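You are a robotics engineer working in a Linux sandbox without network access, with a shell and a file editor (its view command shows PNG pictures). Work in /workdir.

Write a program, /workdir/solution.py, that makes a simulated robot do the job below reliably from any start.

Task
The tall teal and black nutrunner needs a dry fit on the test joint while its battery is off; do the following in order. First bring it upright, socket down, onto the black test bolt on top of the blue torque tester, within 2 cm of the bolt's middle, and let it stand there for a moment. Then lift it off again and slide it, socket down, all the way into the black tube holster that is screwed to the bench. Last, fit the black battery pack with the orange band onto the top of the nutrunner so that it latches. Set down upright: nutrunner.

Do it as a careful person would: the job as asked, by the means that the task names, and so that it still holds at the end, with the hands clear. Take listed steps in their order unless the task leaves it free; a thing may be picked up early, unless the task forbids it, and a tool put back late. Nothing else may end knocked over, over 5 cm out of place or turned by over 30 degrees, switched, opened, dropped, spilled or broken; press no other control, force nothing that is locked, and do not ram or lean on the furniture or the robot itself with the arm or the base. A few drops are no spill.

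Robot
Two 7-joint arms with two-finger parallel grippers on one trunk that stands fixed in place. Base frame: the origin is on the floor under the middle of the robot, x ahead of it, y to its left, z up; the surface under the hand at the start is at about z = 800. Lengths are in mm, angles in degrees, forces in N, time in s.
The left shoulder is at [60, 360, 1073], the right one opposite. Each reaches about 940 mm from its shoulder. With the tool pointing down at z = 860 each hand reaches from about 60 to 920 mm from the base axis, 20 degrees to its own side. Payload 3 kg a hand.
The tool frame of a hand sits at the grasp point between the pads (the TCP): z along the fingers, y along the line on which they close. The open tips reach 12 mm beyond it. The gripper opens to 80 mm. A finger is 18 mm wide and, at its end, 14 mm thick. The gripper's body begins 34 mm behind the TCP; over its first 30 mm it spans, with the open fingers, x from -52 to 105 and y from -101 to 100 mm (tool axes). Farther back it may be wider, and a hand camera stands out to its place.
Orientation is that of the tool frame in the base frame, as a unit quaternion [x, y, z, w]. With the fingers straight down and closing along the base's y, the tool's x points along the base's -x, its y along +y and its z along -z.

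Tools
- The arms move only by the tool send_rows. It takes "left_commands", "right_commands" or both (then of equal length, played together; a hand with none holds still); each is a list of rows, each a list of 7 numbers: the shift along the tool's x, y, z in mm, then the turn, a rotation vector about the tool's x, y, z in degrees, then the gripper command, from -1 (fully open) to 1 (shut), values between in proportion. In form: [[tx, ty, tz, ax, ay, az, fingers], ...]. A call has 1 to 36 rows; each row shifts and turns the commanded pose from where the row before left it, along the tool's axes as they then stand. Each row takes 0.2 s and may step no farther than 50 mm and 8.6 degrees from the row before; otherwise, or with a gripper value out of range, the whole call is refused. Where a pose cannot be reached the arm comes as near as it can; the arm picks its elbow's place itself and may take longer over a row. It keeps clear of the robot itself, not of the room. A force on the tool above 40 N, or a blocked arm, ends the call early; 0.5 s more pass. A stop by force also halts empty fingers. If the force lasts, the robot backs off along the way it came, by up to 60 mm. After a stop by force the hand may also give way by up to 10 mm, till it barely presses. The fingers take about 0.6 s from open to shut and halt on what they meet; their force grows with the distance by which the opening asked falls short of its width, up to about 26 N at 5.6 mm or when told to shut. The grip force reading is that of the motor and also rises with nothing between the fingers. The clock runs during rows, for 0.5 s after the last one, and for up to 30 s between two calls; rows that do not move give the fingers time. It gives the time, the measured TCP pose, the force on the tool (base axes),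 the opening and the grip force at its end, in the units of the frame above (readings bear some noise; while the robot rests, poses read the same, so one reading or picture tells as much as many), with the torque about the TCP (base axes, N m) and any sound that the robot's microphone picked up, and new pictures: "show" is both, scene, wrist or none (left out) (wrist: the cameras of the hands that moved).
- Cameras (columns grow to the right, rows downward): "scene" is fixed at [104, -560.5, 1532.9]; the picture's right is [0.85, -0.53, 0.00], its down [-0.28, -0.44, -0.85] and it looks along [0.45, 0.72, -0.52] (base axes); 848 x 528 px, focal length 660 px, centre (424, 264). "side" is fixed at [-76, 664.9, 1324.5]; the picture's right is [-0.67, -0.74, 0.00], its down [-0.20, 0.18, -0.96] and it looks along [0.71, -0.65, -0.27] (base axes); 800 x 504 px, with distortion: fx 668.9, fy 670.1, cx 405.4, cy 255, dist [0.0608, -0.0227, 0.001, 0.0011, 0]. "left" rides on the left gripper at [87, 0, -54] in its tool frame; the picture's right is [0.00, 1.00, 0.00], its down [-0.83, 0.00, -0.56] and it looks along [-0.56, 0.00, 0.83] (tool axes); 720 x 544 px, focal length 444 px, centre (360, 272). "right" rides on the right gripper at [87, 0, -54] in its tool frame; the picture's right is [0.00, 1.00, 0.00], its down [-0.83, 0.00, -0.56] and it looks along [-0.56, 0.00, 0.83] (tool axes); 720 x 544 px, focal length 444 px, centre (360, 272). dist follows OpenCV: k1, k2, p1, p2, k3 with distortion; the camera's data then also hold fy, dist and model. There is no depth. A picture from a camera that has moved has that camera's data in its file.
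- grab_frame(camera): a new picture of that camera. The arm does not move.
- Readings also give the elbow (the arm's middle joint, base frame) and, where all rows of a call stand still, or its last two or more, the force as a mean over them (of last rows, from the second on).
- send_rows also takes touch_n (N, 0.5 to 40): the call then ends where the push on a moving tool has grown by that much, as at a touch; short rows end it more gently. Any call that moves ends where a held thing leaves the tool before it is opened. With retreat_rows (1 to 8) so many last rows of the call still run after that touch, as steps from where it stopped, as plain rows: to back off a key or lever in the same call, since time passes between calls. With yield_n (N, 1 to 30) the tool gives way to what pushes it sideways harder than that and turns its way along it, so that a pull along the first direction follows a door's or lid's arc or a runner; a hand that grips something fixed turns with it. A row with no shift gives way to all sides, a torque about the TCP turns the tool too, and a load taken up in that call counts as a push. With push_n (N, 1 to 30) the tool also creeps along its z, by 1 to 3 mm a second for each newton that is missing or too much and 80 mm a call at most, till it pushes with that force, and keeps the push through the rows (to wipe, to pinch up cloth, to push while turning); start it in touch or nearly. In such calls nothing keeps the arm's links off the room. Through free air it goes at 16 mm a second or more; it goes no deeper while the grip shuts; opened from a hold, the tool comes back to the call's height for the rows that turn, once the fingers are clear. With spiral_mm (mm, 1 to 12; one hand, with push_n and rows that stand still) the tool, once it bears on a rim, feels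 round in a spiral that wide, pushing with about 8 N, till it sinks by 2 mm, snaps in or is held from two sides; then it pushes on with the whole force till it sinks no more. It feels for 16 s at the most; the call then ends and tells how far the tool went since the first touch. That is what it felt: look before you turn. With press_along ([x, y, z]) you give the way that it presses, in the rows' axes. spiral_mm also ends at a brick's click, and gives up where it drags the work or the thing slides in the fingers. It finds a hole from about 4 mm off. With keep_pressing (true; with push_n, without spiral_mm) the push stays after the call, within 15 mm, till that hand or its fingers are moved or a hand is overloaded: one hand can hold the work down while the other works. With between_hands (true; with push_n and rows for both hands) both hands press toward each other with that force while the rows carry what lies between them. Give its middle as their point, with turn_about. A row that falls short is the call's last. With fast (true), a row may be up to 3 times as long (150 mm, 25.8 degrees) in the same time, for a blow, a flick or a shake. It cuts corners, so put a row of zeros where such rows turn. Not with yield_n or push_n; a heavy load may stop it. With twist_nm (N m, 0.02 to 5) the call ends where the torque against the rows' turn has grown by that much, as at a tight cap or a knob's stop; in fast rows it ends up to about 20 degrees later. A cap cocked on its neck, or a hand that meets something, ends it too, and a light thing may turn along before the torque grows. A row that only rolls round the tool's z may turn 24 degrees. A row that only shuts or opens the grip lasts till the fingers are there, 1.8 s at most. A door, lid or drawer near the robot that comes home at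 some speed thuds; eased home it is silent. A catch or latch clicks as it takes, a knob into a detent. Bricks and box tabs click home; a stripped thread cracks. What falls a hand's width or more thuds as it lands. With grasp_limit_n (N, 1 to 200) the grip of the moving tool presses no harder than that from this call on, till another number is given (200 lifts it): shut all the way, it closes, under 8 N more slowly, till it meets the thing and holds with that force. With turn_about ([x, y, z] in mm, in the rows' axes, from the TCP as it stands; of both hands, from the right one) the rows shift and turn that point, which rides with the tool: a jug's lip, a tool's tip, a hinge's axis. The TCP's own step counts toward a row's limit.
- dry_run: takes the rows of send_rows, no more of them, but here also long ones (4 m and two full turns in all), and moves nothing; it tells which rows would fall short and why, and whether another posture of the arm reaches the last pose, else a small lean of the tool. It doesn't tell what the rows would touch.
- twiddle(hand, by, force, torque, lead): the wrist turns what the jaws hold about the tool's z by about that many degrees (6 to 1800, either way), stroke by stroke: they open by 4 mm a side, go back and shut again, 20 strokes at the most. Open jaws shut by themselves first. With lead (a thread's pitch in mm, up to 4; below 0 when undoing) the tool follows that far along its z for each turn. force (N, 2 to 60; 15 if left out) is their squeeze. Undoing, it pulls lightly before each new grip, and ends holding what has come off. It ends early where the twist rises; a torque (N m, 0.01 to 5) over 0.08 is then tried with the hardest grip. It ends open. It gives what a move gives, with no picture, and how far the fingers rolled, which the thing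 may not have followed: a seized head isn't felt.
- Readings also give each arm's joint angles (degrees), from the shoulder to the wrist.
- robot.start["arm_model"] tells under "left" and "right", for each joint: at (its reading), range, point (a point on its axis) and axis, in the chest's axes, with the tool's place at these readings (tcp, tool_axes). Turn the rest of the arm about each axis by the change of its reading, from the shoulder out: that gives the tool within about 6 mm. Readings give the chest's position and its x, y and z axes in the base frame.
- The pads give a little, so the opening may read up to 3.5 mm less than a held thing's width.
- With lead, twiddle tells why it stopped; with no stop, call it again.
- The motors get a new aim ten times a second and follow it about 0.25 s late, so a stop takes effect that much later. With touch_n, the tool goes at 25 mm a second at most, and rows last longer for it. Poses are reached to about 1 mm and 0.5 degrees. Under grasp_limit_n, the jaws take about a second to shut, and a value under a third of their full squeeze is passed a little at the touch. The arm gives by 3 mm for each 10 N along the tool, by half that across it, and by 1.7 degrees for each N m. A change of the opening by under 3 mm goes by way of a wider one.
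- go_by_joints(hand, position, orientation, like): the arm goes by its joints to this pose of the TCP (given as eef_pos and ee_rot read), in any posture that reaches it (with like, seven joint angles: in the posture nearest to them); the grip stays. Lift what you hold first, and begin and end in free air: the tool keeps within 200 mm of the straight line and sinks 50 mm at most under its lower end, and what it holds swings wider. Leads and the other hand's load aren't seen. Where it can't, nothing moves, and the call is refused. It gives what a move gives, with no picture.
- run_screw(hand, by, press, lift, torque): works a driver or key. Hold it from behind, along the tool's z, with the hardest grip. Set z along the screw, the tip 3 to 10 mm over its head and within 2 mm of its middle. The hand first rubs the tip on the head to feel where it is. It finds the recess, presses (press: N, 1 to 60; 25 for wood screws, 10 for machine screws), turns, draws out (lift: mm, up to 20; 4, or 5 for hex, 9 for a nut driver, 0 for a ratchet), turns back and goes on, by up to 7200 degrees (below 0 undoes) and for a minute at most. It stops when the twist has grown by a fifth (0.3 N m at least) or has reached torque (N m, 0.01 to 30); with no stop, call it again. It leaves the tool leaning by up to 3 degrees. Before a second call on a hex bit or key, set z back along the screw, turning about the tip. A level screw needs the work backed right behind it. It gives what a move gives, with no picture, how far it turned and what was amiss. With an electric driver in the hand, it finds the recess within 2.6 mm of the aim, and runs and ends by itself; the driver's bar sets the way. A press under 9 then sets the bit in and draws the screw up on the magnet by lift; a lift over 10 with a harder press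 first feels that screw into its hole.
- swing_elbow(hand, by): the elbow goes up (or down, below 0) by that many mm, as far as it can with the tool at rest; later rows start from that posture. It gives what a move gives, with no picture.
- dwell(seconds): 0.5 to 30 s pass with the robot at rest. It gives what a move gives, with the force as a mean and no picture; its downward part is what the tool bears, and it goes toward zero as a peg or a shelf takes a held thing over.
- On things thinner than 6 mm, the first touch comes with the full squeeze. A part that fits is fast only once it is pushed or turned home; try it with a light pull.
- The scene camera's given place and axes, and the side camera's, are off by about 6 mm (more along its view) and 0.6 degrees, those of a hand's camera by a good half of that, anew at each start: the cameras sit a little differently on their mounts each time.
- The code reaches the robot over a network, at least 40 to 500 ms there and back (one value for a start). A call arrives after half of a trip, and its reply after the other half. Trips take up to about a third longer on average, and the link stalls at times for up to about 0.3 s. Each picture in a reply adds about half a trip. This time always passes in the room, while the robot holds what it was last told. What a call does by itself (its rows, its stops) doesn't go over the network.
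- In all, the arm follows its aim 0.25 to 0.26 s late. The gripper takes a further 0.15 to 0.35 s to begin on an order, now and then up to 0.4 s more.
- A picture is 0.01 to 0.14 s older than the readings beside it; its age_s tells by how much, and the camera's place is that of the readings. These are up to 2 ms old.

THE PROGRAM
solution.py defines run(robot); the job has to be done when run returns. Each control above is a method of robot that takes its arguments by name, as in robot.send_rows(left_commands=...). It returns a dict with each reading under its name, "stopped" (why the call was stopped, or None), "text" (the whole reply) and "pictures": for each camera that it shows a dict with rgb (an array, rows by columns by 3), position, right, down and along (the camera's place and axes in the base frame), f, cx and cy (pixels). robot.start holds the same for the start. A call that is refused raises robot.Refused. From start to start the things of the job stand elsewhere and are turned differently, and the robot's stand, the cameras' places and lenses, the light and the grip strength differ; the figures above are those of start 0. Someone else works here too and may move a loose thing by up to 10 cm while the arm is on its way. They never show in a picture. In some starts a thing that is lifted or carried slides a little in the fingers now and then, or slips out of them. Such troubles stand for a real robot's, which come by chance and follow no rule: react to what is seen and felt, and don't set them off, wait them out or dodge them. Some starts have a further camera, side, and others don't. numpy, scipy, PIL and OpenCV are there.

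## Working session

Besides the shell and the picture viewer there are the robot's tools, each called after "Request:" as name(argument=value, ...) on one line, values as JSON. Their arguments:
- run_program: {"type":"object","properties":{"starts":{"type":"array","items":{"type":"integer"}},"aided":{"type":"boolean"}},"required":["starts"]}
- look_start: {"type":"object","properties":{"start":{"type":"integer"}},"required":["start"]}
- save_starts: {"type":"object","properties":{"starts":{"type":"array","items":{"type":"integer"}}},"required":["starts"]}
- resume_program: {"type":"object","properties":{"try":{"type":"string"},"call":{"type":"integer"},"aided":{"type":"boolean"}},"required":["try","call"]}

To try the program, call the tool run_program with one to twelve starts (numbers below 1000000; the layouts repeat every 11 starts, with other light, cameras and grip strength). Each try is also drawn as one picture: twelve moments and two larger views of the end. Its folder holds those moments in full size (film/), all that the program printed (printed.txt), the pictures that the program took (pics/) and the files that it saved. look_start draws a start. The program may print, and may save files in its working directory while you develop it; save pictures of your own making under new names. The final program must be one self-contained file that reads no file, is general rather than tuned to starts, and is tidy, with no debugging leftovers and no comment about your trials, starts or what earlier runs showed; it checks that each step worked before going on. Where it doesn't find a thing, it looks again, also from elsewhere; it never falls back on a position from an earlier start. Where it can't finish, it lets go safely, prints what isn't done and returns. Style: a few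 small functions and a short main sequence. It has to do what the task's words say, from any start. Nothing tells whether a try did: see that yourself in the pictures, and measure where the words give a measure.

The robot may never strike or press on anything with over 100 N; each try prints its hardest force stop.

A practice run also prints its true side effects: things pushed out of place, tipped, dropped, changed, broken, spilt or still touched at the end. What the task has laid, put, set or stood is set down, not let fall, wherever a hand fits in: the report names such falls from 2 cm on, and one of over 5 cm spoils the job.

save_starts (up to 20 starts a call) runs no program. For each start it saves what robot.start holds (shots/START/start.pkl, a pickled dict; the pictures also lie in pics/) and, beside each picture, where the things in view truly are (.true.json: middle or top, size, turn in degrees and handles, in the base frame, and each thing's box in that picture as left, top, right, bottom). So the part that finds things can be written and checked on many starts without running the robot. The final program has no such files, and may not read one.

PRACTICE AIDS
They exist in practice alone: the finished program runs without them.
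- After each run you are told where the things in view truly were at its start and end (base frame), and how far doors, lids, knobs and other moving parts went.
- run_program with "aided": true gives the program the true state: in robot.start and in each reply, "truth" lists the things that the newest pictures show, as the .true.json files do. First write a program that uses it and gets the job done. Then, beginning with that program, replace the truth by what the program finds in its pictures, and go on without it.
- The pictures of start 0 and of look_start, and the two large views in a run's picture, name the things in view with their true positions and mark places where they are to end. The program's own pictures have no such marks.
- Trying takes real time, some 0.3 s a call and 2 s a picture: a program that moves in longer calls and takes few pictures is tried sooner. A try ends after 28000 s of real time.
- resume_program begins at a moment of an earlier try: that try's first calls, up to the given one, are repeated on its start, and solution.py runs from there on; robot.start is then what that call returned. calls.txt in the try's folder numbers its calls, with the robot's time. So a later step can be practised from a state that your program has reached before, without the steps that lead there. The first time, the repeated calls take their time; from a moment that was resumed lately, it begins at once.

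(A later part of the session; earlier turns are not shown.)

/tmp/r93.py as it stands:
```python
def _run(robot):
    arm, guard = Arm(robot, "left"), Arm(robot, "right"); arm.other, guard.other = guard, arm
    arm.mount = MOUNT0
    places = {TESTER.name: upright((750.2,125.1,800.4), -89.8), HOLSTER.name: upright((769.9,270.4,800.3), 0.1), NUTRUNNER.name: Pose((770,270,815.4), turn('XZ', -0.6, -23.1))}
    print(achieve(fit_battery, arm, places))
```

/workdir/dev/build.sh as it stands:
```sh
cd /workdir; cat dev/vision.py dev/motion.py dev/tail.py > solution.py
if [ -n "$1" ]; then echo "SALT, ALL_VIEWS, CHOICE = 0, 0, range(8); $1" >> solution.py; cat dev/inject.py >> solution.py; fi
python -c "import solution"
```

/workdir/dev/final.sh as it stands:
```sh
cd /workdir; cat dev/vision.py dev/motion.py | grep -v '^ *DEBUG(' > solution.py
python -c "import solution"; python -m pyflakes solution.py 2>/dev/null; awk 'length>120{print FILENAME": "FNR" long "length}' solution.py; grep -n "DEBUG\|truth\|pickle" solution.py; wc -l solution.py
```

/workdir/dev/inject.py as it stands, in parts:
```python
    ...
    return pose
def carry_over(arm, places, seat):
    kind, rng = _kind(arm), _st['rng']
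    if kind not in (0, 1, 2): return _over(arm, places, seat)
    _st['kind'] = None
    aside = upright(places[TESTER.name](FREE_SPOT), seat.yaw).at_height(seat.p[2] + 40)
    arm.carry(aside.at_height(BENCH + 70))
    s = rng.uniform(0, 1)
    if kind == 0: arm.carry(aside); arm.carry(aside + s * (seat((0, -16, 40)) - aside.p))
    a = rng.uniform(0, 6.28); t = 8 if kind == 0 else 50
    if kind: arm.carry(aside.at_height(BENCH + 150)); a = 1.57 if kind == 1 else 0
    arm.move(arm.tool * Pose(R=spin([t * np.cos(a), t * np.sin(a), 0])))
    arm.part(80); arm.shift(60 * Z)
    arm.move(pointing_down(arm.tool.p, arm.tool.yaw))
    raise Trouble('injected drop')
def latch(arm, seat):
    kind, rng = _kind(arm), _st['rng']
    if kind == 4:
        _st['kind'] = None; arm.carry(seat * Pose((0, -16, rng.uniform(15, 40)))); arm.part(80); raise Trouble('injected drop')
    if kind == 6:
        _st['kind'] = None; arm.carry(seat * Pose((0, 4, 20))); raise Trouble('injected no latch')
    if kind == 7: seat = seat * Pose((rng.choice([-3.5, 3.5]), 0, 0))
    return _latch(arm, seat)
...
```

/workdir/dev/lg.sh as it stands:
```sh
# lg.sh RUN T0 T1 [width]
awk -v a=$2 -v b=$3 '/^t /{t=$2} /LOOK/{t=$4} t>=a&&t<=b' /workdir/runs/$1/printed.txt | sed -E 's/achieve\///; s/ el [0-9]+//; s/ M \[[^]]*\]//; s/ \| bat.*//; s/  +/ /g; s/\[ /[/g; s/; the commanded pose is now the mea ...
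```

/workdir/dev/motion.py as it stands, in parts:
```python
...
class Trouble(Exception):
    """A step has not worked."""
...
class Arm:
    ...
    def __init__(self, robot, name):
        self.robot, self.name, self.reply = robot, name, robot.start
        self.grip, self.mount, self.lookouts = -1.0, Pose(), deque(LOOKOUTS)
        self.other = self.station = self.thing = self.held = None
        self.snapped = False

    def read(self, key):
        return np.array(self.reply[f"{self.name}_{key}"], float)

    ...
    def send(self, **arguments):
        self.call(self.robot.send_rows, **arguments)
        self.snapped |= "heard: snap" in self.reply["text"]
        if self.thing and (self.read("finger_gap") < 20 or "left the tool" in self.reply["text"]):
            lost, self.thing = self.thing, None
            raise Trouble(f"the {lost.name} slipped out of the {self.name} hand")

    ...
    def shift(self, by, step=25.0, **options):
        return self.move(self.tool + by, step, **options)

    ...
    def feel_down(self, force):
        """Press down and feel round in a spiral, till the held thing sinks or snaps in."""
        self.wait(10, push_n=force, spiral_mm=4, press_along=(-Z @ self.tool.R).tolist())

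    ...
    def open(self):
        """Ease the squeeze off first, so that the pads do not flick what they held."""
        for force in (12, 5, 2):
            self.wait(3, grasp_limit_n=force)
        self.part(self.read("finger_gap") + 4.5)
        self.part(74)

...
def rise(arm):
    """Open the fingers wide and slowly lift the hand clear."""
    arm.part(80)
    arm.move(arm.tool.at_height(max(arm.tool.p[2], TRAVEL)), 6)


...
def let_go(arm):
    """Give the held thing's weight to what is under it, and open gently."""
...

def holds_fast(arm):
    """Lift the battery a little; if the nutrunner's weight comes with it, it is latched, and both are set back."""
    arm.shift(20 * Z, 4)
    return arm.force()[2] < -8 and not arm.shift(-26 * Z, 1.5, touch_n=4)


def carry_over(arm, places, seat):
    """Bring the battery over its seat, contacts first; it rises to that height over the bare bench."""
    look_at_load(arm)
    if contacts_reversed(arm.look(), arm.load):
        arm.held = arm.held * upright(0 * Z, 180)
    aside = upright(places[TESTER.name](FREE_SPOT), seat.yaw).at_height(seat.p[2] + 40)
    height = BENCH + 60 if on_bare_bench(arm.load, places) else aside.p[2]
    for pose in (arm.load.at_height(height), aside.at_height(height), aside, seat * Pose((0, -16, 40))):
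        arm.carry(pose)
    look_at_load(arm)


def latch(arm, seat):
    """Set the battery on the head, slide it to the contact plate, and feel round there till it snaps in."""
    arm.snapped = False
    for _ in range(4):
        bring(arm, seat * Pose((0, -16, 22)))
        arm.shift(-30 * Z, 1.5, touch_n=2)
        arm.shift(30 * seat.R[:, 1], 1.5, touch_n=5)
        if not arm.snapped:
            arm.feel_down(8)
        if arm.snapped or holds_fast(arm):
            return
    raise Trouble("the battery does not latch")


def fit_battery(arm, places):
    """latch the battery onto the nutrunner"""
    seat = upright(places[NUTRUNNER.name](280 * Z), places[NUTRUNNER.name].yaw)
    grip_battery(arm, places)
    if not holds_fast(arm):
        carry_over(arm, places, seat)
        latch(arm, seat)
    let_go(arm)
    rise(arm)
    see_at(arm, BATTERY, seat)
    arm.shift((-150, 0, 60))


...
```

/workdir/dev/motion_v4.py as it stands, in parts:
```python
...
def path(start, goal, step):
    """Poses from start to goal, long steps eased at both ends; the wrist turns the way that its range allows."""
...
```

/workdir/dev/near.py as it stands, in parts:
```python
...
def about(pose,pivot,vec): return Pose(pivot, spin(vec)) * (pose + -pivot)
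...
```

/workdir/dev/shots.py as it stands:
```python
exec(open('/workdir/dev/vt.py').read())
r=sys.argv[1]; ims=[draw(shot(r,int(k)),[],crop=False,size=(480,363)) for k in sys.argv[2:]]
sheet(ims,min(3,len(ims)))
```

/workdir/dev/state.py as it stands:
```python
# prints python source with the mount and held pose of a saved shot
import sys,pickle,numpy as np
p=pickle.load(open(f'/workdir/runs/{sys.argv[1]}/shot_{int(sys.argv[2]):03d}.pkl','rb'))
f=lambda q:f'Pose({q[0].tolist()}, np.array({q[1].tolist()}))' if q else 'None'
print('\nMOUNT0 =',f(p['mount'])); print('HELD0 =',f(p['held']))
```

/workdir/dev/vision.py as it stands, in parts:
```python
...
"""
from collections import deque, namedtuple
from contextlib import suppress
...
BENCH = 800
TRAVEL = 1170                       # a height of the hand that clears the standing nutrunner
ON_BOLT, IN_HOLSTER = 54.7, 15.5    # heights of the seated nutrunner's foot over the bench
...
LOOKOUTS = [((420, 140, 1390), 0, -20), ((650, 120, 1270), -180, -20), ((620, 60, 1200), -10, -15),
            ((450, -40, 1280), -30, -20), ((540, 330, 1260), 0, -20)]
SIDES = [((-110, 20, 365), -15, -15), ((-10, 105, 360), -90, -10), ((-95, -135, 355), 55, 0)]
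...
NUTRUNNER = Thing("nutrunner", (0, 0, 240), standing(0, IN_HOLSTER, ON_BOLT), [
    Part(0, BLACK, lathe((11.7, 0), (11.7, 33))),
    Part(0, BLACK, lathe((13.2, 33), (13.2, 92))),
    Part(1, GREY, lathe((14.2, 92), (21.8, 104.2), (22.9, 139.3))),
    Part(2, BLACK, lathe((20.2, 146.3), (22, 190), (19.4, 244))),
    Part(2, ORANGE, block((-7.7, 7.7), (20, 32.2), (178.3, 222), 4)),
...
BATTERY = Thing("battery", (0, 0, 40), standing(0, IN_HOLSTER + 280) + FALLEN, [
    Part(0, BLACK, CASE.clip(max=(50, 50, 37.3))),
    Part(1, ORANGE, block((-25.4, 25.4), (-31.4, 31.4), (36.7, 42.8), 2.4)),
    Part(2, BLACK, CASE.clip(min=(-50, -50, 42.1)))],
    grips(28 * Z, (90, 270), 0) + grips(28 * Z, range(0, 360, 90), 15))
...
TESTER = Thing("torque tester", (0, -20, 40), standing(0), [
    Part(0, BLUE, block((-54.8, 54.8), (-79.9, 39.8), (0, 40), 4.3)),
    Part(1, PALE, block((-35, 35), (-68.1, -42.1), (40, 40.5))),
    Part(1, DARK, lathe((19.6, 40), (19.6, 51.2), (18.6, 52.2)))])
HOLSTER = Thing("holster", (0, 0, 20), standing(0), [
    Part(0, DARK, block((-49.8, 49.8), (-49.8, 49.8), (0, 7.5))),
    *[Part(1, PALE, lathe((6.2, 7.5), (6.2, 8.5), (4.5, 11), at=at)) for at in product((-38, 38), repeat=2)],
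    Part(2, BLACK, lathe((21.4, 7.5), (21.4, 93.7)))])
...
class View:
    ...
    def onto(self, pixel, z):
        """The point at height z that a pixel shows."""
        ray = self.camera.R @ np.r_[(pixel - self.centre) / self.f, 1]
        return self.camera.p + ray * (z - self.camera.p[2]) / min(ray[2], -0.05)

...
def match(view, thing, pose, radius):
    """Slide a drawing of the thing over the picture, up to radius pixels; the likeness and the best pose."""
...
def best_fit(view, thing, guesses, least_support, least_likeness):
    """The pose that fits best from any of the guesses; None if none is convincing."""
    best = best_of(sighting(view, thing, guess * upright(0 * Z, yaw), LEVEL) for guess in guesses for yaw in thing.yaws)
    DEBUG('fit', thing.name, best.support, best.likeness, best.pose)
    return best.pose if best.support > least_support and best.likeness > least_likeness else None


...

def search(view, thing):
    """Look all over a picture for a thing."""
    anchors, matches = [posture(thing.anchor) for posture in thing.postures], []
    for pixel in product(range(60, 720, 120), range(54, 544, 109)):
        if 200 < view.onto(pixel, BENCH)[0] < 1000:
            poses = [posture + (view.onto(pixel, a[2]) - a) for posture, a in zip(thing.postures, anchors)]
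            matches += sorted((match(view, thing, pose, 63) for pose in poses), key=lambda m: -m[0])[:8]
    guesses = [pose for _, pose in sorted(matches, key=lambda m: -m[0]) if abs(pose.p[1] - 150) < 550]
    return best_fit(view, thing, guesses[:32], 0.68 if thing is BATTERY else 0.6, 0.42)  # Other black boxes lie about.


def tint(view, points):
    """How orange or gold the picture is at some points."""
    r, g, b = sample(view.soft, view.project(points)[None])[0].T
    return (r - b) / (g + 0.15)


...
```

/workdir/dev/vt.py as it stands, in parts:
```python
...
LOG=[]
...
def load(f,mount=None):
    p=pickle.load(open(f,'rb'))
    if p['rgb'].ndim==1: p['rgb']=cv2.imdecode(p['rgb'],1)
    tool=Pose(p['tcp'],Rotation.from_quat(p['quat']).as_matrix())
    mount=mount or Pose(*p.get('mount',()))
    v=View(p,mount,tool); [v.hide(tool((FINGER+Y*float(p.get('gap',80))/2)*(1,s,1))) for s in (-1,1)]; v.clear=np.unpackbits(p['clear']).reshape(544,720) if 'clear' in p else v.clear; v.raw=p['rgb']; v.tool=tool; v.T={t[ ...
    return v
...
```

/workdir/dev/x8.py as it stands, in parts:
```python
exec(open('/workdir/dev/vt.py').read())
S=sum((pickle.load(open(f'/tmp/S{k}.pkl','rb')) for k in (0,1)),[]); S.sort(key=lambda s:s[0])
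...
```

```bash
cd /workdir; python dev/brief.py 070 420; for s in 141 144 137; do echo == $s; grep -A1 "LOOK" runs/070_start$s/printed.txt | grep -v "^--" | paste - - | grep "fit battery" | sed 's/fit_battery[a-z_/]*\///; s/| cor[^|]*\t/ /; s/| cor[^|]*|/|/' | sed -n 5,16p | cut -c1-200; done
```

```text
== 070_start88 RETURNED ['376.1'] hold62 p0 hold62 p-1 p0 INJ  7 hold49 SNAP
== 070_start132 RETURNED ['602.7'] hold62 p-1 hold61 SLIP holster/lift_nutrunner/brin [187s #15] N slipped out of the left hand. down hold62 p-7 p-2 INJ  4 hold49 hold49 SNAP
== 070_start136 RETURNED ['714.3'] hold62 p0 p-1 p0 hold62 p33 p33 p33 p32 p32 p-2 p-2 INJ  4 hold49 SLIP fit_battery/carry_over/carr [479s #39] battery slipped out of the left hand. hold50 hold50 SNAP
== 070_start137 RETURNED ['1224.8'] hold61 p0 hold62 p-6 p-1 INJ  5 hold50 SLIP fit_battery/carry_over/carr [344s #27] battery slipped out of the left hand. hold50 SLIP fit_battery/carry_over/carr [427s #34] battery slipped out of the left hand. hold61 down hold49 SNAP [718s #53] battery is not to be seen. [781s #58] battery is not to be seen. [843s #63] battery is not to be seen. [906s #68] battery is not to be seen. [970s #73] battery is not to be se
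== 070_start138 RETURNED ['372.7'] hold62 p6 p-1 hold62 p-6 p-1 INJ  7 hold49 SNAP
== 070_start139 RETURNED ['558.6'] hold62 p0 hold62 p-8 p-2 INJ  5 hold50 SNAP [421s #31] battery could not be grasped where it was seen. hold49 SNAP
== 070_start140 RETURNED ['374.6'] hold61 p6 p6 p6 p0 hold61 p-1 p0 INJ  7 hold49 SNAP
== 070_start141 RETURNED ['1112.5'] hold62 p0 hold61 p-5 p-1 INJ  4 hold50 SLIP fit_battery/carry_over/carr [347s #28] battery slipped out of the left hand. hold50 SLIP fit_battery/carry_over/carr [426s #35] battery slipped out of the left hand. hold50 SLIP fit_battery/carry_over/carr [510s #42] battery slipped out of the left hand. hold50 SLIP fit_battery/carry_over/carr [577s #49] battery slipped out of the left hand. hold49 [730s #62] battery is not
== 070_start142 RETURNED ['468.0'] hold62 p0 hold61 p-1 p1 INJ  7 hold50 SNAP
== 070_start143 RETURNED ['365.4'] hold61 p0 hold62 p-1 p0 INJ  7 hold49 SNAP
== 070_start144 RETURNED ['1019.4'] hold62 p0 hold62 p33 p-1 p0 INJ  4 hold50 [400s #35] battery is not to be seen. [460s #40] battery is not to be seen. [522s #45] battery is not to be seen. [583s #50] battery is not to be seen. [645s #55] battery is not to be seen. [705s #60] battery is not to be seen. [766s #65] battery is not to be seen. [829s #70] battery is not to be seen. [890s #75] battery is not to be seen. [951s #80] battery is not to be seen
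== 070_start145 RETURNED ['471.7'] hold61 p0 hold62 p-6 p-2 INJ  4 hold49 hold50 SNAP
== 141
   LOOK 29 t 368.2 achieve/lookouts        fit battery 0.86 0.76 [533.  -95.5 799.9] yaw 84.8 tilt 0.0
   LOOK 31 t 387.2 achieve/reach_for | bat [532.0, -95.0, 826.0] -95.0 0	      fit battery 0.98 0.83 [532.3 -95.3 799.3] yaw 84.8 tilt 0.0
   LOOK 32 t 395.7 achieve/reach_for | bat [532.0, -95.0, 826.0] -95.0 0	      fit battery 0.98 0.82 [532.3 -95.6 799.6] yaw 84.9 tilt 0.0
   LOOK 33 t 404.2 achieve/reach_for | bat [532.0, -95.0, 826.0] -95.0 0	      fit battery 0.98 0.85 [532.4 -95.2 799.5] yaw 84.9 tilt 0.0
   LOOK 36 t 446.7 achieve/lookouts        fit battery 0.88 0.78 [543.2 -25.5 799.9] yaw 104.3 tilt 0.0
   LOOK 38 t 465.9 achieve/reach_for | bat [543.0, -25.0, 826.0] -76.0 0	      fit battery 0.98 0.78 [543.3 -25.6 799.3] yaw 103.6 tilt 0.0
   LOOK 39 t 474.4 achieve/reach_for | bat [543.0, -25.0, 826.0] -76.0 0	      fit battery 0.99 0.85 [543.3 -25.4 799.5] yaw 103.6 tilt 0.0
   LOOK 40 t 483.1 achieve/reach_for | bat [543.0, -25.0, 826.0] -76.0 0	      fit battery 0.97 0.82 [543.1 -25.7 799.6] yaw 103.6 tilt 0.0
   LOOK 43 t 520.2 achieve/lookouts        fit battery 0.89 0.79 [572.7 152.1 799.9] yaw 156.7 tilt 0.0
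   LOOK 45 t 541.3 achieve/reach_for | bat [573.0, 152.0, 826.0] -23.0 0	      fit battery 0.97 0.86 [572.7 152.1 799.2] yaw 157.5 tilt 0.0
   LOOK 46 t 549.9 achieve/reach_for | bat [573.0, 152.0, 826.0] -23.0 0	      fit battery 0.94 0.81 [573.  152.  799.5] yaw 157.5 tilt 0.0
   LOOK 47 t 558.3 achieve/reach_for | bat [573.0, 152.0, 826.0] -23.0 0	      fit battery 0.96 0.89 [572.7 152.1 799.7] yaw 157.5 tilt 0.0
== 144
   LOOK 31 t 356.1 achieve/lookouts | bat [718.0, 257.0, 1121.0] -22.0 1	      fit battery 0.64 0.60 [913.8 172.4 831. ] yaw -35.1 tilt 90.0
   LOOK 32 t 369.8 achieve/lookouts | bat [718.0, 257.0, 1121.0] -22.0 1	      fit battery 0.56 0.61 [ 717.9  257.4 1094.4] yaw 158.9 tilt 0.0
   LOOK 33 t 382.6 achieve/lookouts | bat [718.0, 257.0, 1121.0] -22.0 1	      fit battery 0.55 0.55 [941.6 171.5 800. ] yaw 89.9 tilt 0.0
   LOOK 34 t 391.1 achieve/lookouts | bat [718.0, 257.0, 1121.0] -22.0 1	      fit battery 0.54 0.40 [647.9   2.6 800. ] yaw -0.1 tilt 0.0
   LOOK 35 t 401.2 achieve/lookouts | bat [718.0, 257.0, 1121.0] -22.0 1	      fit battery 0.40 0.52 [925.4 157.  831. ] yaw 167.1 tilt 90.0
   LOOK 36 t 415.1 achieve/lookouts | bat [718.0, 257.0, 1121.0] -22.0 1	      fit battery 0.41 0.64 [945.4 170.2 800. ] yaw 103.8 tilt 0.0
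   LOOK 37 t 428.8 achieve/lookouts | bat [718.0, 257.0, 1121.0] -22.0 1	      fit battery 0.65 0.62 [ 717.8  257.9 1093.5] yaw 158.5 tilt 0.0
   LOOK 38 t 442.0 achieve/lookouts | bat [718.0, 257.0, 1121.0] -22.0 1	      fit battery 0.56 0.54 [941.7 171.9 800. ] yaw 89.5 tilt 0.0
   LOOK 39 t 451.2 achieve/lookouts | bat [718.0, 257.0, 1121.0] -22.0 1	      fit battery 0.56 0.42 [648.1   3.  800. ] yaw -0.1 tilt 0.0
   LOOK 40 t 461.6 achieve/lookouts | bat [718.0, 257.0, 1121.0] -22.0 1	      fit battery 0.35 0.54 [709.5 284.1 852. ] yaw 53.0 tilt 180.0
   LOOK 41 t 476.1 achieve/lookouts | bat [718.0, 257.0, 1121.0] -22.0 1	      fit battery 0.63 0.62 [964.6 173.6 831. ] yaw 58.5 tilt 90.0
   LOOK 42 t 490.3 achieve/lookouts | bat [718.0, 257.0, 1121.0] -22.0 1	      fit battery 0.66 0.62 [ 717.8  258.  1093.4] yaw 158.2 tilt 0.0
== 137
   LOOK 28 t 365.1 achieve/lookouts        fit battery 0.90 0.78 [ 529.9 -100.3  799.9] yaw 90.0 tilt 0.0
   LOOK 30 t 384.2 achieve/reach_for | bat [530.0, -101.0, 826.0] -90.0 0	      fit battery 0.98 0.80 [ 529.9 -101.1  799.6] yaw 90.1 tilt 0.0
   LOOK 31 t 392.9 achieve/reach_for | bat [530.0, -101.0, 826.0] -90.0 0	      fit battery 0.98 0.86 [ 530.  -101.3  799.8] yaw 90.1 tilt 0.0
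   LOOK 32 t 401.4 achieve/reach_for | bat [530.0, -101.0, 826.0] -90.0 0	      fit battery 0.98 0.77 [ 530.  -101.2  799.7] yaw 90.0 tilt 0.0
   LOOK 35 t 440.8 achieve/lookouts        fit battery 0.96 0.67 [606.9 111.1 825. ] yaw -23.0 tilt 90.0
   LOOK 37 t 464.3 achieve/reach_for | bat [631.0, 101.0, 825.0] 167.0 90	      fit battery 0.97 0.88 [607.1 111.1 825.5] yaw -22.6 tilt 90.0
   LOOK 38 t 472.8 achieve/reach_for | bat [631.0, 101.0, 825.0] 167.0 90	      fit battery 0.89 0.74 [606.9 111.  824.9] yaw -22.6 tilt 90.0
   LOOK 39 t 481.5 achieve/reach_for | bat [631.0, 101.0, 825.0] 167.0 90	      fit battery 0.71 0.77 [606.7 111.4 824.7] yaw -22.7 tilt 90.0
   LOOK 40 t 549.2 achieve/lookouts        fit battery 1.00 0.80 [564.7 145.3 799.9] yaw 90.1 tilt 0.0
   LOOK 42 t 568.5 achieve/reach_for | bat [565.0, 145.0, 826.0] 90.0 0	      fit battery 0.99 0.85 [564.5 144.7 799.8] yaw 90.1 tilt 0.0
   LOOK 43 t 577.0 achieve/reach_for | bat [565.0, 145.0, 826.0] 90.0 0	      fit battery 0.94 0.85 [564.7 144.8 799.9] yaw 90.1 tilt 0.0
   LOOK 44 t 585.6 achieve/reach_for | bat [565.0, 145.0, 826.0] 90.0 0	      fit battery 0.95 0.76 [564.8 144.9 799.4] yaw 90.0 tilt 0.0
```

```bash
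cd /workdir; sh dev/lg.sh 070_start139 365 540 210 | grep -v "open/\|near\|held" | sed 's/fit_battery\/grip_battery\///' | head -70; for s in 88 138 140 142 143; do grep "latch/" runs/070_start$s/printed.txt | grep -v LOOK | sed 's/.*latch\///; s/M \[[^]]*\]//' | cut -c1-200 | tail -2; done
```

```text
t 365.4 fit_battery/carry_over/carry/move [714.1 205.3 1159.7] yaw 67 F [-0. 0.1 -3.6] gap 50.2 38.9 
 LOOK 28 t 366.5 carry_over/carry_over/look_at_load | cor [720.0, 220.0, 954.0] -23.0 0
t 369.6 fit_battery/latch/bring/carry/move [713.9 206. 1142.9] yaw 67 F [0.1 0. -3.6] gap 50.2 39.4 
 LOOK 29 t 370.8 fit_battery/latch/bring/look_at_load | cor [720.0, 220.0, 954.0] -23.0 0
t 373.8 fit_battery/latch/bring/carry/move [713.4 205.3 1142.8] yaw 68 F [0.1 0.1 -3.4] gap 50.2 39.0 
t 378.3 fit_battery/latch/shift/move [713.9 205.5 1121.7] yaw 67 F [-0.3 0.1 -3.3] gap 50.2 39.2 STOP ['stopped in row 17 (left hand): touch'] 
t 382.6 fit_battery/latch/shift/move [721.4 223.8 1121.2] yaw 68 F [0.8 -2.1 -3.1] gap 50.2 39.3 STOP ['heard: snap', 'stopped in row 17 (left hand): touch'] 
t 384.4 let_go/force/wait [721.1 223.8 1121.2] yaw 68 F [1.4 -2.4 -5.2] gap 50.2 38.6 
t 386.0 let_go/shift/move [721.1 223.7 1121.1] yaw 68 F [1.2 -2.1 -3.9] gap 50.2 39.0 
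t 387.8 let_go/force/wait [721.1 223.7 1121.1] yaw 68 F [1.3 -2.5 -4.2] gap 50.2 39.2 
t 389.4 let_go/shift/move [721. 223.7 1121.1] yaw 68 F [0.8 -2.6 -2.3] gap 50.2 38.5 
t 391.2 let_go/force/wait [721. 223.7 1121.1] yaw 68 F [1. -2.3 -2.1] gap 50.2 38.9 
t 392.7 let_go/shift/move [720.9 223.7 1121. ] yaw 68 F [0.8 -2.4 -0.4] gap 50.2 38.8 
t 394.5 let_go/force/wait [720.9 223.7 1121. ] yaw 68 F [1. -2.4 -0.6] gap 50.2 38.3 
t 408.6 rise/part/wait [721. 223.9 1121.2] yaw 68 F [0. 0.1 -0.2] gap 79.8 0.1 
t 412.4 fit_battery/rise/move [719.7 223.5 1167.8] yaw 68 F [0. 0.2 0.4] gap 79.8 0.0 
Trouble: injected not seen.
t 414.1 rise/part/wait [719.7 223.5 1167.9] yaw 68 F [0.1 0.1 0.3] gap 79.8 0.0 
t 416.9 clear_hand/rise/move [720.8 224.2 1169.7] yaw 68 F [0. 0.2 0. ] gap 79.8 0.0 
t 421.3 find_battery/find/lookouts/move [421.4 139.1 1391.8] yaw 0 F [0.3 0.2 -0.1] gap 79.8 0.1 
 LOOK 30 t 422.5 find_battery/find/lookouts | cor [720.0, 221.0, 954.0] -23.0 1
 fit battery 0.73 0.51 [996.2 117.8 831. ] yaw 70.5 tilt 90.0
 LOOK 31 t 430.2 grip_battery/find_battery/find_battery | cor [720.0, 221.0, 954.0] -23.0 1
Trouble: the battery could not be grasped where it was seen.
t 432.3 rise/part/wait [421.5 139.1 1391.8] yaw 0 F [0.1 -0. -0. ] gap 79.8 0.1 
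t 435.0 clear_hand/rise/move [421.5 139.1 1391.8] yaw 0 F [-0.2 0.1 -0.2] gap 79.8 0.0 
t 441.6 find_battery/find/lookouts/move [650.3 120.2 1269.7] yaw -180 F [0.1 -0. 0. ] gap 79.8 0.1 
 LOOK 32 t 442.8 find_battery/find/lookouts | cor [720.0, 221.0, 954.0] -23.0 1
 fit battery 0.82 0.50 [720.7 223.9 1093.3] yaw 157.7 tilt 0.0
 LOOK 33 t 450.2 grip_battery/find_battery/find_battery | cor [720.0, 221.0, 954.0] -23.0 1
t 454.9 fit_battery/take_hold/reach_for/move [721.4 223.3 1170. ] yaw -112 F [0.1 -0.1 0.1] gap 79.8 0.1 
t 463.3 fit_battery/take_hold/reach_for/move [684.5 231.1 1311.9] yaw -112 F [0.1 0.3 0.1] gap 79.8 0.1 
 LOOK 34 t 464.5 grip_battery/take_hold/reach_for | cor [720.0, 221.0, 954.0] -23.0 1
 fit battery 0.78 0.55 [721. 223.4 1093.1] yaw 157.6 tilt 0.0
t 468.1 fit_battery/take_hold/reach_for/move [698.1 228.4 1294.1] yaw -112 F [0.2 -0.2 -0.3] gap 79.8 0.2 
t 471.4 fit_battery/take_hold/reach_for/move [717.2 223.8 1267.9] yaw -112 F [-0.1 0.1 0.3] gap 79.8 0.1 
 LOOK 35 t 472.6 grip_battery/take_hold/reach_for | cor [720.0, 221.0, 954.0] -23.0 1
 fit battery 0.93 0.71 [720.9 223.7 1093.4] yaw 157.7 tilt 0.0
t 475.7 fit_battery/take_hold/reach_for/move [718.6 225.1 1266.1] yaw -112 F [0.1 -0.1 -0.2] gap 79.8 0.0 
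t 480.2 fit_battery/take_hold/reach_for/move [720.2 223.7 1202.4] yaw -112 F [0.3 -0. 0.1] gap 79.8 0.0 
 LOOK 36 t 481.4 grip_battery/take_hold/reach_for | cor [720.0, 221.0, 954.0] -23.0 1
 fit battery 0.96 0.80 [720.6 223.7 1093.4] yaw 157.6 tilt 0.0
t 484.5 fit_battery/take_hold/reach_for/move [720.2 223.7 1202.4] yaw -112 F [-0.1 -0.2 -0.1] gap 79.8 0.1 
t 489.7 fit_battery/take_hold/reach_for/move [721.3 224.2 1121.4] yaw -112 F [-0.2 -0. -0.1] gap 79.8 0.1 
t 492.0 reach_for/hold/wait [721.3 224.3 1121.4] yaw -112 F [0.1 0.1 0. ] gap 49.9 38.6 
t 494.6 holds_fast/shift/move [720.8 224.4 1140.6] yaw -112 F [-0.1 0.3 -3.6] gap 49.9 39.1 ['heard: pop'] 
t 496.4 holds_fast/force/wait [720.8 224.4 1140.6] yaw -112 F [0. -0.1 -3.3] gap 49.9 39.1 
 LOOK 37 t 497.6 carry_over/carry_over/look_at_load | cor [720.0, 221.0, 954.0] -23.0 1
 LOOK 38 t 499.0 fit_battery/carry_over/carry_over | cor [720.0, 221.0, 954.0] -23.0 1
 gold 0.42 -31.00
t 502.1 fit_battery/carry_over/carry/move [721. 224.2 1161.7] yaw -112 F [0.1 -0. -3.6] gap 49.9 39.1 
t 506.2 fit_battery/carry_over/carry/move [516. 95.8 1161.8] yaw -112 F [-0.2 -0.1 -3.3] gap 49.9 38.7 
t 509.0 fit_battery/carry_over/carry/move [515.2 95.3 1161.3] yaw -112 F [-0.3 0.3 -3.7] gap 49.9 39.2 
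t 513.0 fit_battery/carry_over/carry/move [715. 205.8 1161.7] yaw -112 F [0.2 -0.1 -3.6] gap 49.9 39.0 
 LOOK 39 t 514.2 carry_over/carry_over/look_at_load | cor [720.0, 221.0, 954.0] -23.0 1
t 517.2 fit_battery/latch/bring/carry/move [713.6 206.7 1143.8] yaw -112 F [0. -0.4 -4.1] gap 49.9 39.1 
 LOOK 40 t 518.4 fit_battery/latch/bring/look_at_load | cor [720.0, 221.0, 954.0] -23.0 1
t 521.5 fit_battery/latch/bring/carry/move [713.7 206.7 1143.5] yaw -113 F [-0. 0.1 -3.7] gap 49.9 39.1 
t 526.1 fit_battery/latch/shift/move [714.4 206.7 1121.9] yaw -113 F [0. -0.3 -3.6] gap 49.9 39.3 STOP ['stopped in row 18 (left hand): touch'] 
t 530.4 fit_battery/latch/shift/move [721.6 224.6 1121.3] yaw -113 F [0.4 -1.2 -5.2] gap 49.9 39.0 STOP ['heard: snap', 'stopped in row 16 (left hand): touch'] 
t 532.2 let_go/force/wait [721.5 224.5 1121.3] yaw -113 F [-0.6 -1.6 -5.8] gap 49.9 39.2 
t 533.7 let_go/shift/move [720.8 224.1 1121.2] yaw -113 F [0.1 -0.6 -3.4] gap 49.9 39.0 
t 535.5 let_go/force/wait [720.8 224. 1121.2] yaw -113 F [-1.2 -0.9 -2.7] gap 49.9 38.5 
t 537.0 let_go/shift/move [721. 224.2 1121.2] yaw -113 F [-1.6 -0.7 -0.4] gap 49.9 39.2 
t 538.9 let_go/force/wait [721. 224.2 1121.1] yaw -113 F [-1.1 -1.3 0.1] gap 49.9 39.3 
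shift/move [ 723.4  224.2 1121.7] yaw 66 el 1331 F [ 0.5 -1.7 -3.6]  gap 49.8 22.1 STOP ['stopped in row 18 (left hand): touch']  
feel_down/wait [ 722.4  223.6 1120.7] yaw 67 el 1335 F [-2.2 -1.3  3.4]  gap 49.8 22.4 STOP ['the left tool went since the first touch: [-1.2, -0.9, -0.6]', 'heard: snap', 'stopped in row 6 (left hand
shift/move [ 720.8  174.1 1122. ] yaw 63 el 1324 F [-0.5 -0.6 -2.5]  gap 49.8 27.8 STOP ['stopped in row 18 (left hand): touch']  
feel_down/wait [ 721.7  173.4 1121.5] yaw 63 el 1324 F [-1.1 -0.2  3.4]  gap 49.8 28.4 STOP ['the left tool went since the first touch: [1.0, -0.4, -0.4]', 'heard: snap', 'stopped in row 10 (left hand
shift/move [ 713.2  206.6 1123.2] yaw 67 el 1337 F [-0.5 -0.6 -3.4]  gap 49.7 40.9 STOP ['stopped in row 16 (left hand): touch']  
shift/move [ 720.6  223.7 1122.6] yaw 67 el 1338 F [ 0.2 -1.1 -3.3]  gap 49.7 40.9 STOP ['heard: snap', 'stopped in row 16 (left hand): touch']  
shift/move [ 718.1  227.3 1119.3] yaw 66 el 1339 F [ 0.1 -0.4 -3.8]  gap 50.1 32.0 STOP ['stopped in row 18 (left hand): touch']  
feel_down/wait [ 721.9  225.4 1119. ] yaw 67 el 1334 F [-1.5 -1.4  4.3]  gap 50.1 32.3 STOP ['the left tool went since the first touch: [3.6, -2.0, 0.0]', 'heard: snap', 'stopped in row 10 (left hand)
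shift/move [ 721.9  224.4 1122.8] yaw 66 el 1336 F [-1.9 -0.8 -2.9]  gap 49.8 42.9 STOP ['stopped in row 16 (left hand): touch']  
feel_down/wait [ 721.9  224.3 1122. ] yaw 67 el 1337 F [-0.8 -0.8  2.6]  gap 49.8 42.7 STOP ['the left tool went since the first touch: [0.3, 0.1, -0.9]', 'heard: snap', 'stopped in row 6 (left hand):
```

```bash
cd /workdir; grep -l "pop" runs/*/printed.txt; grep -oh "heard: [a-z, ]*" runs/*/printed.txt | sort | uniq -c; grep -h "pop" runs/00*/printed.txt runs/01*/printed.txt | cut -c1-300 | head
```

```text
runs/065_start132/printed.txt
runs/070_start139/printed.txt
     38 heard: click
      1 heard: click, click
      3 heard: pop
    134 heard: snap
     58 heard: thud
      3 heard: thud, click
      1 heard: thud, click, click
      1 heard: thud, click, click, click
      3 heard: thud, thud
      1 heard: thud, thud, thud
```

```bash
cd /workdir; cat > /tmp/e.py <<'E'
import sys; sys.path.insert(0,'/workdir/dev'); from ed import *
sub(M,('def holds_fast(arm):','def carry_over('),'',
'''    """Bring the battery over its seat, contacts first; it rises to that height over the bare bench."""
''','''    """Bring the battery over its seat, contacts first; it rises to that height over the bare bench."""
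    arm.shift(25 * Z, 8)
''',
'''    arm.snapped = False
    for _ in range(4):
''','''    arm.latched = False
    for _ in range(4):
''','''        if not arm.snapped:
            arm.feel_down(8)
        if arm.snapped or holds_fast(arm):
''','''        if not arm.latched:
            arm.feel_down(8)
        if arm.latched:
''','''    if not holds_fast(arm):
        carry_over(arm, places, seat)
        latch(arm, seat)
    let_go(arm)
    rise(arm)
''','''    carry_over(arm, places, seat)
    latch(arm, seat)
    let_go(arm)
    rise(arm)
    if not arm.latched:
        raise Trouble("the battery has come loose again")
''','''        self.snapped = False
''','''        self.latched = False
''','''        self.snapped |= "heard: snap" in self.reply["text"]
''','''        for sound in re.findall("snap|pop", "".join(re.findall("heard: .*", self.reply["text"]))):
            self.latched = sound == "snap"  # The battery's latch snaps as it takes and pops as it lets go.
''')
sub(V,'from collections import','import re\nfrom collections import',
'''((540, 330, 1260), 0, -20)]''','''((540, 330, 1260), 0, -20), ((690, 220, 1300), 0, 0)]''')
E
python /tmp/e.py; sh dev/final.sh; grep -n "INJECT\|injected" runs/070_start144/printed.txt runs/070_start141/printed.txt; grep -A3 injected runs/070_start141/printed.txt | cut -c1-100; grep " 6[5-8][0-9]\." runs/070_start141/calls.txt
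```

```text
966 solution.py
runs/070_start144/printed.txt:154:INJECT achieve/ 4
runs/070_start144/printed.txt:186:Trouble: injected drop.
runs/070_start141/printed.txt:143:INJECT achieve/ 4
runs/070_start141/printed.txt:301:Trouble: injected drop.
Trouble: injected drop.
t 674.4 achieve/clear_hand/rise/part/wait [ 763.   257.6 1156. ] yaw -111 el 1302 F [ 0.  -0.2 -0. ]
t 677.1 achieve/clear_hand/rise/move [ 763.   257.4 1169.7] yaw -111 el 1297 F [-0.1  0.   0.1] M [0
t 682.3 achieve/fit_battery/grip_battery/find_battery/find_battery/find/lookouts/move [ 419.9  141.4
214 651.2 s send_rows
215 652.3 s send_rows
216 653.6 s send_rows
217 656.3 s send_rows
218 658.9 s send_rows
219 663.1 s send_rows
220 666.9 s send_rows
221 667.9 s send_rows
222 670.8 s send_rows
223 672.8 s send_rows
224 674.4 s send_rows
225 677.1 s send_rows
226 682.3 s send_rows
227 683.3 s send_rows
```

```bash
cd /workdir; cat > /tmp/e.py <<'E'
import sys; sys.path.insert(0,'/workdir/dev'); from ed import *
sub(M,'''re.findall("snap|pop", "".join(re.findall("heard: .*", self.reply["text"]))):''','''re.findall("heard:.* (snap|pop)", self.reply["text"]):''')
E
python /tmp/e.py; sh dev/build.sh; (python dev/state.py 070_start141 50; cat /tmp/r93.py) >> solution.py
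```

```text
(no output)
```

Request:
resume_program(try="070_start141", call=225, aided=true)

```text
start 141: the program ran to its end; ended at 917 s after 70 calls; force stops 0; side effects: none; picture: runs/071_start141/film.png
truly, at the start (base frame, mm): cordless nutrunner middle [543.0, 344.0, 940.0], turned -151.0 degrees; torque tester middle [730.0, 125.0, 826.0], turned -90.0 degrees; tool holster top [770.0, 270.0, 812.0], turned -90.0 degrees; direction switch middle [514.0, 335.0, 1062.0], slid to 0.0 (shut 0.0, open 12.0); nutrunner trigger middle [556.0, 320.0, 1000.0], slid to -0.0 (shut 0.0, open 6.0)
truly, at the end (base frame, mm): cordless nutrunner middle [770.0, 271.0, 954.0], turned -23.0 degrees; torque tester middle [730.0, 125.0, 826.0], turned -90.0 degrees; tool holster top [770.0, 270.0, 812.0], turned -90.0 degrees; battery pack middle [770.0, 273.0, 1120.0], turned -23.0 degrees; direction switch middle [795.0, 256.0, 1076.0], slid to 0.1 (shut 0.0, open 12.0); nutrunner trigger middle [780.0, 297.0, 1014.0], slid to -0.0 (shut 0.0, open 6.0); seat pan middle [779.0, -510.0, 843.0], turned -90.0 degrees; left nest clamp middle [755.0, -270.0, 882.0], turned to 0.0 degrees (shut 0.0, open 100.0); pallet switch middle [725.0, 455.0, 882.0], turned to 0.0 degrees (shut 0.0, open 90.0); emergency stop button middle [820.0, 440.0, 898.0], slid to 0.0 (shut 0.0, open 8.0); test bolt middle [750.0, 125.0, 856.0], turned to -0.0 degrees (shut 0.0, open 790.0); alignment pin middle [695.0, -200.0, 827.0], turned -70.0 degrees
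truly, parts that move: direction switch slides from 0 (shut) to 12 (open) mm: 0 at the start, 0 to 0.2 on the way, 0.1 at the end; nutrunner trigger slides from 0 (shut) to 6 (open) mm: -0 at the start, -0 to -0 on the way, -0 at the end; left nest clamp turns from 0 (shut) to 100 (open) degrees: 0 at the start, 0 to 0 on the way, 0 at the end; right nest clamp turns from 0 (shut) to 100 (open) degrees: 0 at the start, 0 to 0 on the way, 0 at the end; test bolt turns from 0 (shut) to 790 (open) degrees: 0 at the start, 0 to 0 on the way, -0 at the end; pallet switch turns from 0 (shut) to 90 (open) degrees: 0 at the start, 0 to 0 on the way, 0 at the end; emergency stop button slides from 0 (shut) to 8 (open) mm: 0 at the start, 0 to 0 on the way, 0 at the end; scanner trigger slides from 0 (shut) to 4 (open) mm: -0 at the start, -0 to -0 on the way, -0 at the end
                                                                                                                                                                                                                                                                                                                                                                                                                                                                                                                                                                                                                                                                                                                                                                                                                                                                                                                                                                                                                                                                                                                                                                                                                                                                                                                                                                                                                                                                                                                                                                                  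                                                                                                                                                                                                                                                                                                                                                                                                                                                                                                                                                                                                                                                                                                                                                                                                                                                                                                                                                                                                         RETURNED
```

```bash
cd /workdir; python dev/brief.py 071 600; grep "fit battery" runs/071*/printed.txt
```

```text
== 071_start141 RETURNED ['916.5'] [738s #5] battery is not to be seen. hold50 SNAP
      fit battery 0.44 0.72 [966. 168. 825.] yaw 1.5 tilt 90.0
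      fit battery 0.51 0.47 [745.4 248.  852. ] yaw 0.5 tilt 180.0
      fit battery 0.33 0.64 [776.1 279.4 851.9] yaw 124.6 tilt 180.0
      fit battery 0.52 0.41 [698.4  -1.2 800. ] yaw 0.4 tilt 0.0
      fit battery 0.53 0.47 [894.2 240.6 852.1] yaw 75.9 tilt 180.0
      fit battery 0.55 0.64 [988.8 164.8 800. ] yaw 89.1 tilt 0.0
      fit battery 0.36 0.62 [781.3 268.5 852. ] yaw 112.2 tilt 180.0
      fit battery 0.34 0.54 [754.1 244.9 800. ] yaw 156.3 tilt 0.0
      fit battery 0.35 0.61 [781.8 276.1 852. ] yaw 138.1 tilt 180.0
      fit battery 0.35 0.54 [728.8 250.  831. ] yaw -138.4 tilt 90.0
      fit battery 0.49 0.49 [895.5 243.7 852. ] yaw 65.7 tilt 180.0
      fit battery 0.83 0.50 [ 762.4  255.6 1094.3] yaw 158.3 tilt 0.0
      fit battery 0.87 0.50 [ 762.6  255.8 1094.2] yaw 158.4 tilt 0.0
      fit battery 0.85 0.62 [ 762.7  255.4 1093.7] yaw 158.2 tilt 0.0
      fit battery 0.94 0.81 [ 762.5  255.5 1093.9] yaw 158.3 tilt 0.0
```

```bash
cd /workdir; python dev/shots.py 071_start141 5 11 13
```

```text
(no output)
```

View /workdir/pics/a.png

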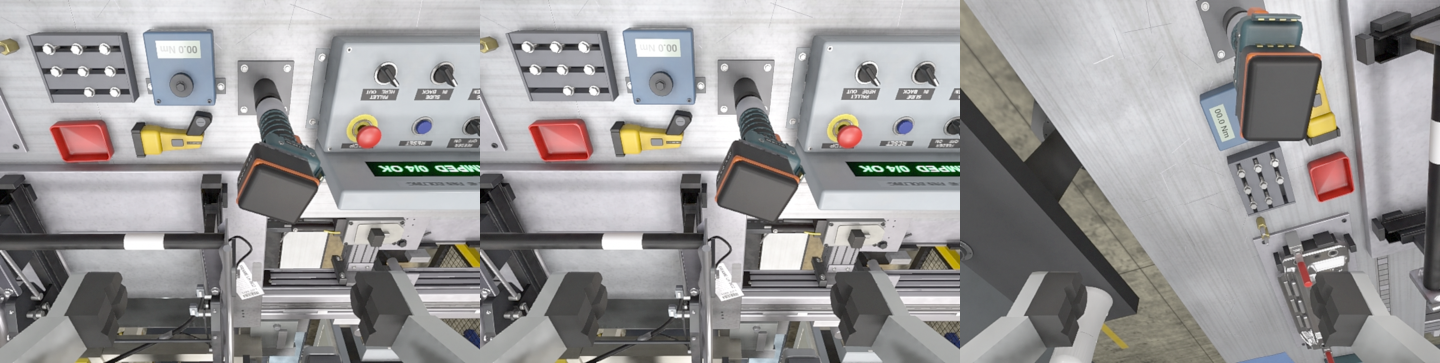

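```bash
cd /workdir; cat > /tmp/e.py <<'E'
import sys; sys.path.insert(0,'/workdir/dev'); from ed import *
sub(V,('def search(view, thing):','def tint('),'''def in_work_area(pose, margin=0):
    return (abs(pose.p[:2] - np.mean(WORK_AREA, axis=1)) < np.ptp(WORK_AREA, axis=1) / 2 + margin).all()


def search(view, thing):
    """Look all over a picture for a thing."""
    anchors, matches = [posture(thing.anchor) for posture in thing.postures], []
    for pixel in product(range(60, 720, 120), range(54, 544, 109)):
        poses = [posture + (view.onto(pixel, a[2]) - a) for posture, a in zip(thing.postures, anchors)]
        found = [match(view, thing, pose, 63) for pose in poses if in_work_area(pose, 130)]
        matches += sorted(found, key=lambda m: -m[0])[:8]
    guesses = [pose for _, pose in sorted(matches, key=lambda m: -m[0]) if in_work_area(pose)]
    return best_fit(view, thing, guesses[:32], 0.68 if thing is BATTERY else 0.6, 0.42)  # Other black boxes lie about.


''','''TRAVEL = 1170 ''','''WORK_AREA = (270, 870), (-400, 700)  # spans of x and y within which things are looked for
TRAVEL = 1170 ''')
E
python /tmp/e.py; sh dev/final.sh; cat > /tmp/reg.py <<'E'
exec(open('/workdir/dev/vt.py').read())
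builtins.VERB=False
import re,random
from multiprocessing import Pool
TH={t.name:t for t in (NUTRUNNER,BATTERY,TESTER,HOLSTER)}
jobs=[]
for f in sorted(glob.glob('runs/0[567]*/printed.txt')):
    L=open(f).read().split('\n')
    for i,l in enumerate(L[:-3]):
        m=re.match(r'\s+LOOK (\d+) .*(lookouts)',l)
        if m:
          for j in (1,2,3):
            n=re.match(r'\s+fit (battery|nutrunner|torque tester|holster) (\S+) (\S+) \[(.*)\] yaw \S+ tilt (\S+)',L[i+j])
            if not n: break
            jobs.append((f.split('/')[1],int(m[1]),n[1],float(n[2]),float(n[3]),np.array(n[4].split(),float)))
random.seed(1); random.shuffle(jobs)
jobs=[j for j in jobs if j[0].startswith('071')]+jobs[:450]
def f(j):
    v=load(f'/workdir/runs/{j[0]}/shot_{j[1]:03d}.pkl'); t=time.time(); p=search(v,TH[j[2]])
    return j,p is not None,LOG[-1][2:4],None if LOG[-1][4] is None else LOG[-1][4].p,time.time()-t
cv2.setNumThreads(1); same=0; T=[]
for j,ok,sc,p,t in Pool(2).imap(f,jobs):
    was=j[3]>.6 and j[4]>.42; T.append(t)
    if was!=ok or ok and np.linalg.norm((p-j[5])[:2])>(60 if j[2]=='battery' else 8): print(j,'->',ok,np.round(sc,2),p,flush=True)
    else: same+=1
print(same,len(jobs),np.mean(T),max(T))
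E
OMP_NUM_THREADS=1 OPENBLAS_NUM_THREADS=1 python /tmp/reg.py
```

```text
971 solution.py
('071_start141', 5, 'battery', 0.55, 0.64, array([988.8, 164.8, 800. ])) -> True [0.83 0.53] [ 762.48  255.68 1094.45]
('070_start141', 83, 'battery', 0.61, 0.57, array([905. , 312.3, 852. ])) -> False [0.37 0.57] [756.42 257.02 830.98]
('070_start144', 61, 'battery', 0.61, 0.64, array([914.4, 173. , 831. ])) -> False [0.37 0.58] [729.69 277.29 851.99]
('070_start144', 31, 'battery', 0.64, 0.6, array([913.8, 172.4, 831. ])) -> False [0.37 0.57] [729.83 277.13 852.  ]
('058_start93', 25, 'battery', 0.54, 0.52, array([616.4, 105.2, 825. ])) -> True [0.87 0.69] [616.28 105.17 824.93]
('065_start132', 94, 'battery', 0.53, 0.43, array([640.8, 330.6, 852. ])) -> True [0.92 0.56] [ 698.83  219.31 1092.4 ]
Still running in the background as job /tmp/bash_jobs.1000/8461449ca800 (pid 14072).
```

```bash
sleep 500; cat /tmp/bash_jobs.1000/8461449ca800/stdout | cut -c1-170; ls /tmp/bash_jobs.1000/8461449ca800/
```

```text
971 solution.py
('071_start141', 5, 'battery', 0.55, 0.64, array([988.8, 164.8, 800. ])) -> True [0.83 0.53] [ 762.48  255.68 1094.45]
('070_start141', 83, 'battery', 0.61, 0.57, array([905. , 312.3, 852. ])) -> False [0.37 0.57] [756.42 257.02 830.98]
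('070_start144', 61, 'battery', 0.61, 0.64, array([914.4, 173. , 831. ])) -> False [0.37 0.58] [729.69 277.29 851.99]
('070_start144', 31, 'battery', 0.64, 0.6, array([913.8, 172.4, 831. ])) -> False [0.37 0.57] [729.83 277.13 852.  ]
('058_start93', 25, 'battery', 0.54, 0.52, array([616.4, 105.2, 825. ])) -> True [0.87 0.69] [616.28 105.17 824.93]
('065_start132', 94, 'battery', 0.53, 0.43, array([640.8, 330.6, 852. ])) -> True [0.92 0.56] [ 698.83  219.31 1092.4 ]
('065_start132', 108, 'battery', 0.65, 0.52, array([938.5,  95.4, 831. ])) -> False [0.57 0.54] [832.24 244.4  851.99]
('065_start132', 74, 'battery', 0.63, 0.49, array([806.7, 245. , 831. ])) -> False [0.55 0.54] [834.14 246.33 851.99]
('070_start141', 63, 'battery', 0.63, 0.56, array([905.2, 313. , 852. ])) -> False [0.41 0.56] [745.75 254.38 830.98]
('065_start132', 68, 'battery', 0.67, 0.49, array([968.1,  94. , 831. ])) -> False [0.6  0.56] [836.93 247.52 852.01]
('070_start144', 37, 'battery', 0.65, 0.62, array([ 717.8,  257.9, 1093.5])) -> False [0.65 0.62] [ 717.8   257.92 1093.52]
('070_start144', 41, 'battery', 0.63, 0.62, array([964.6, 173.6, 831. ])) -> False [0.39 0.58] [729.83 277.18 852.  ]
450 462 5.226001397871868 7.748488426208496
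pid
rc
stderr
stdout
waiter
```

```bash
cd /workdir; sh dev/build.sh
```

```text
(no output)
```

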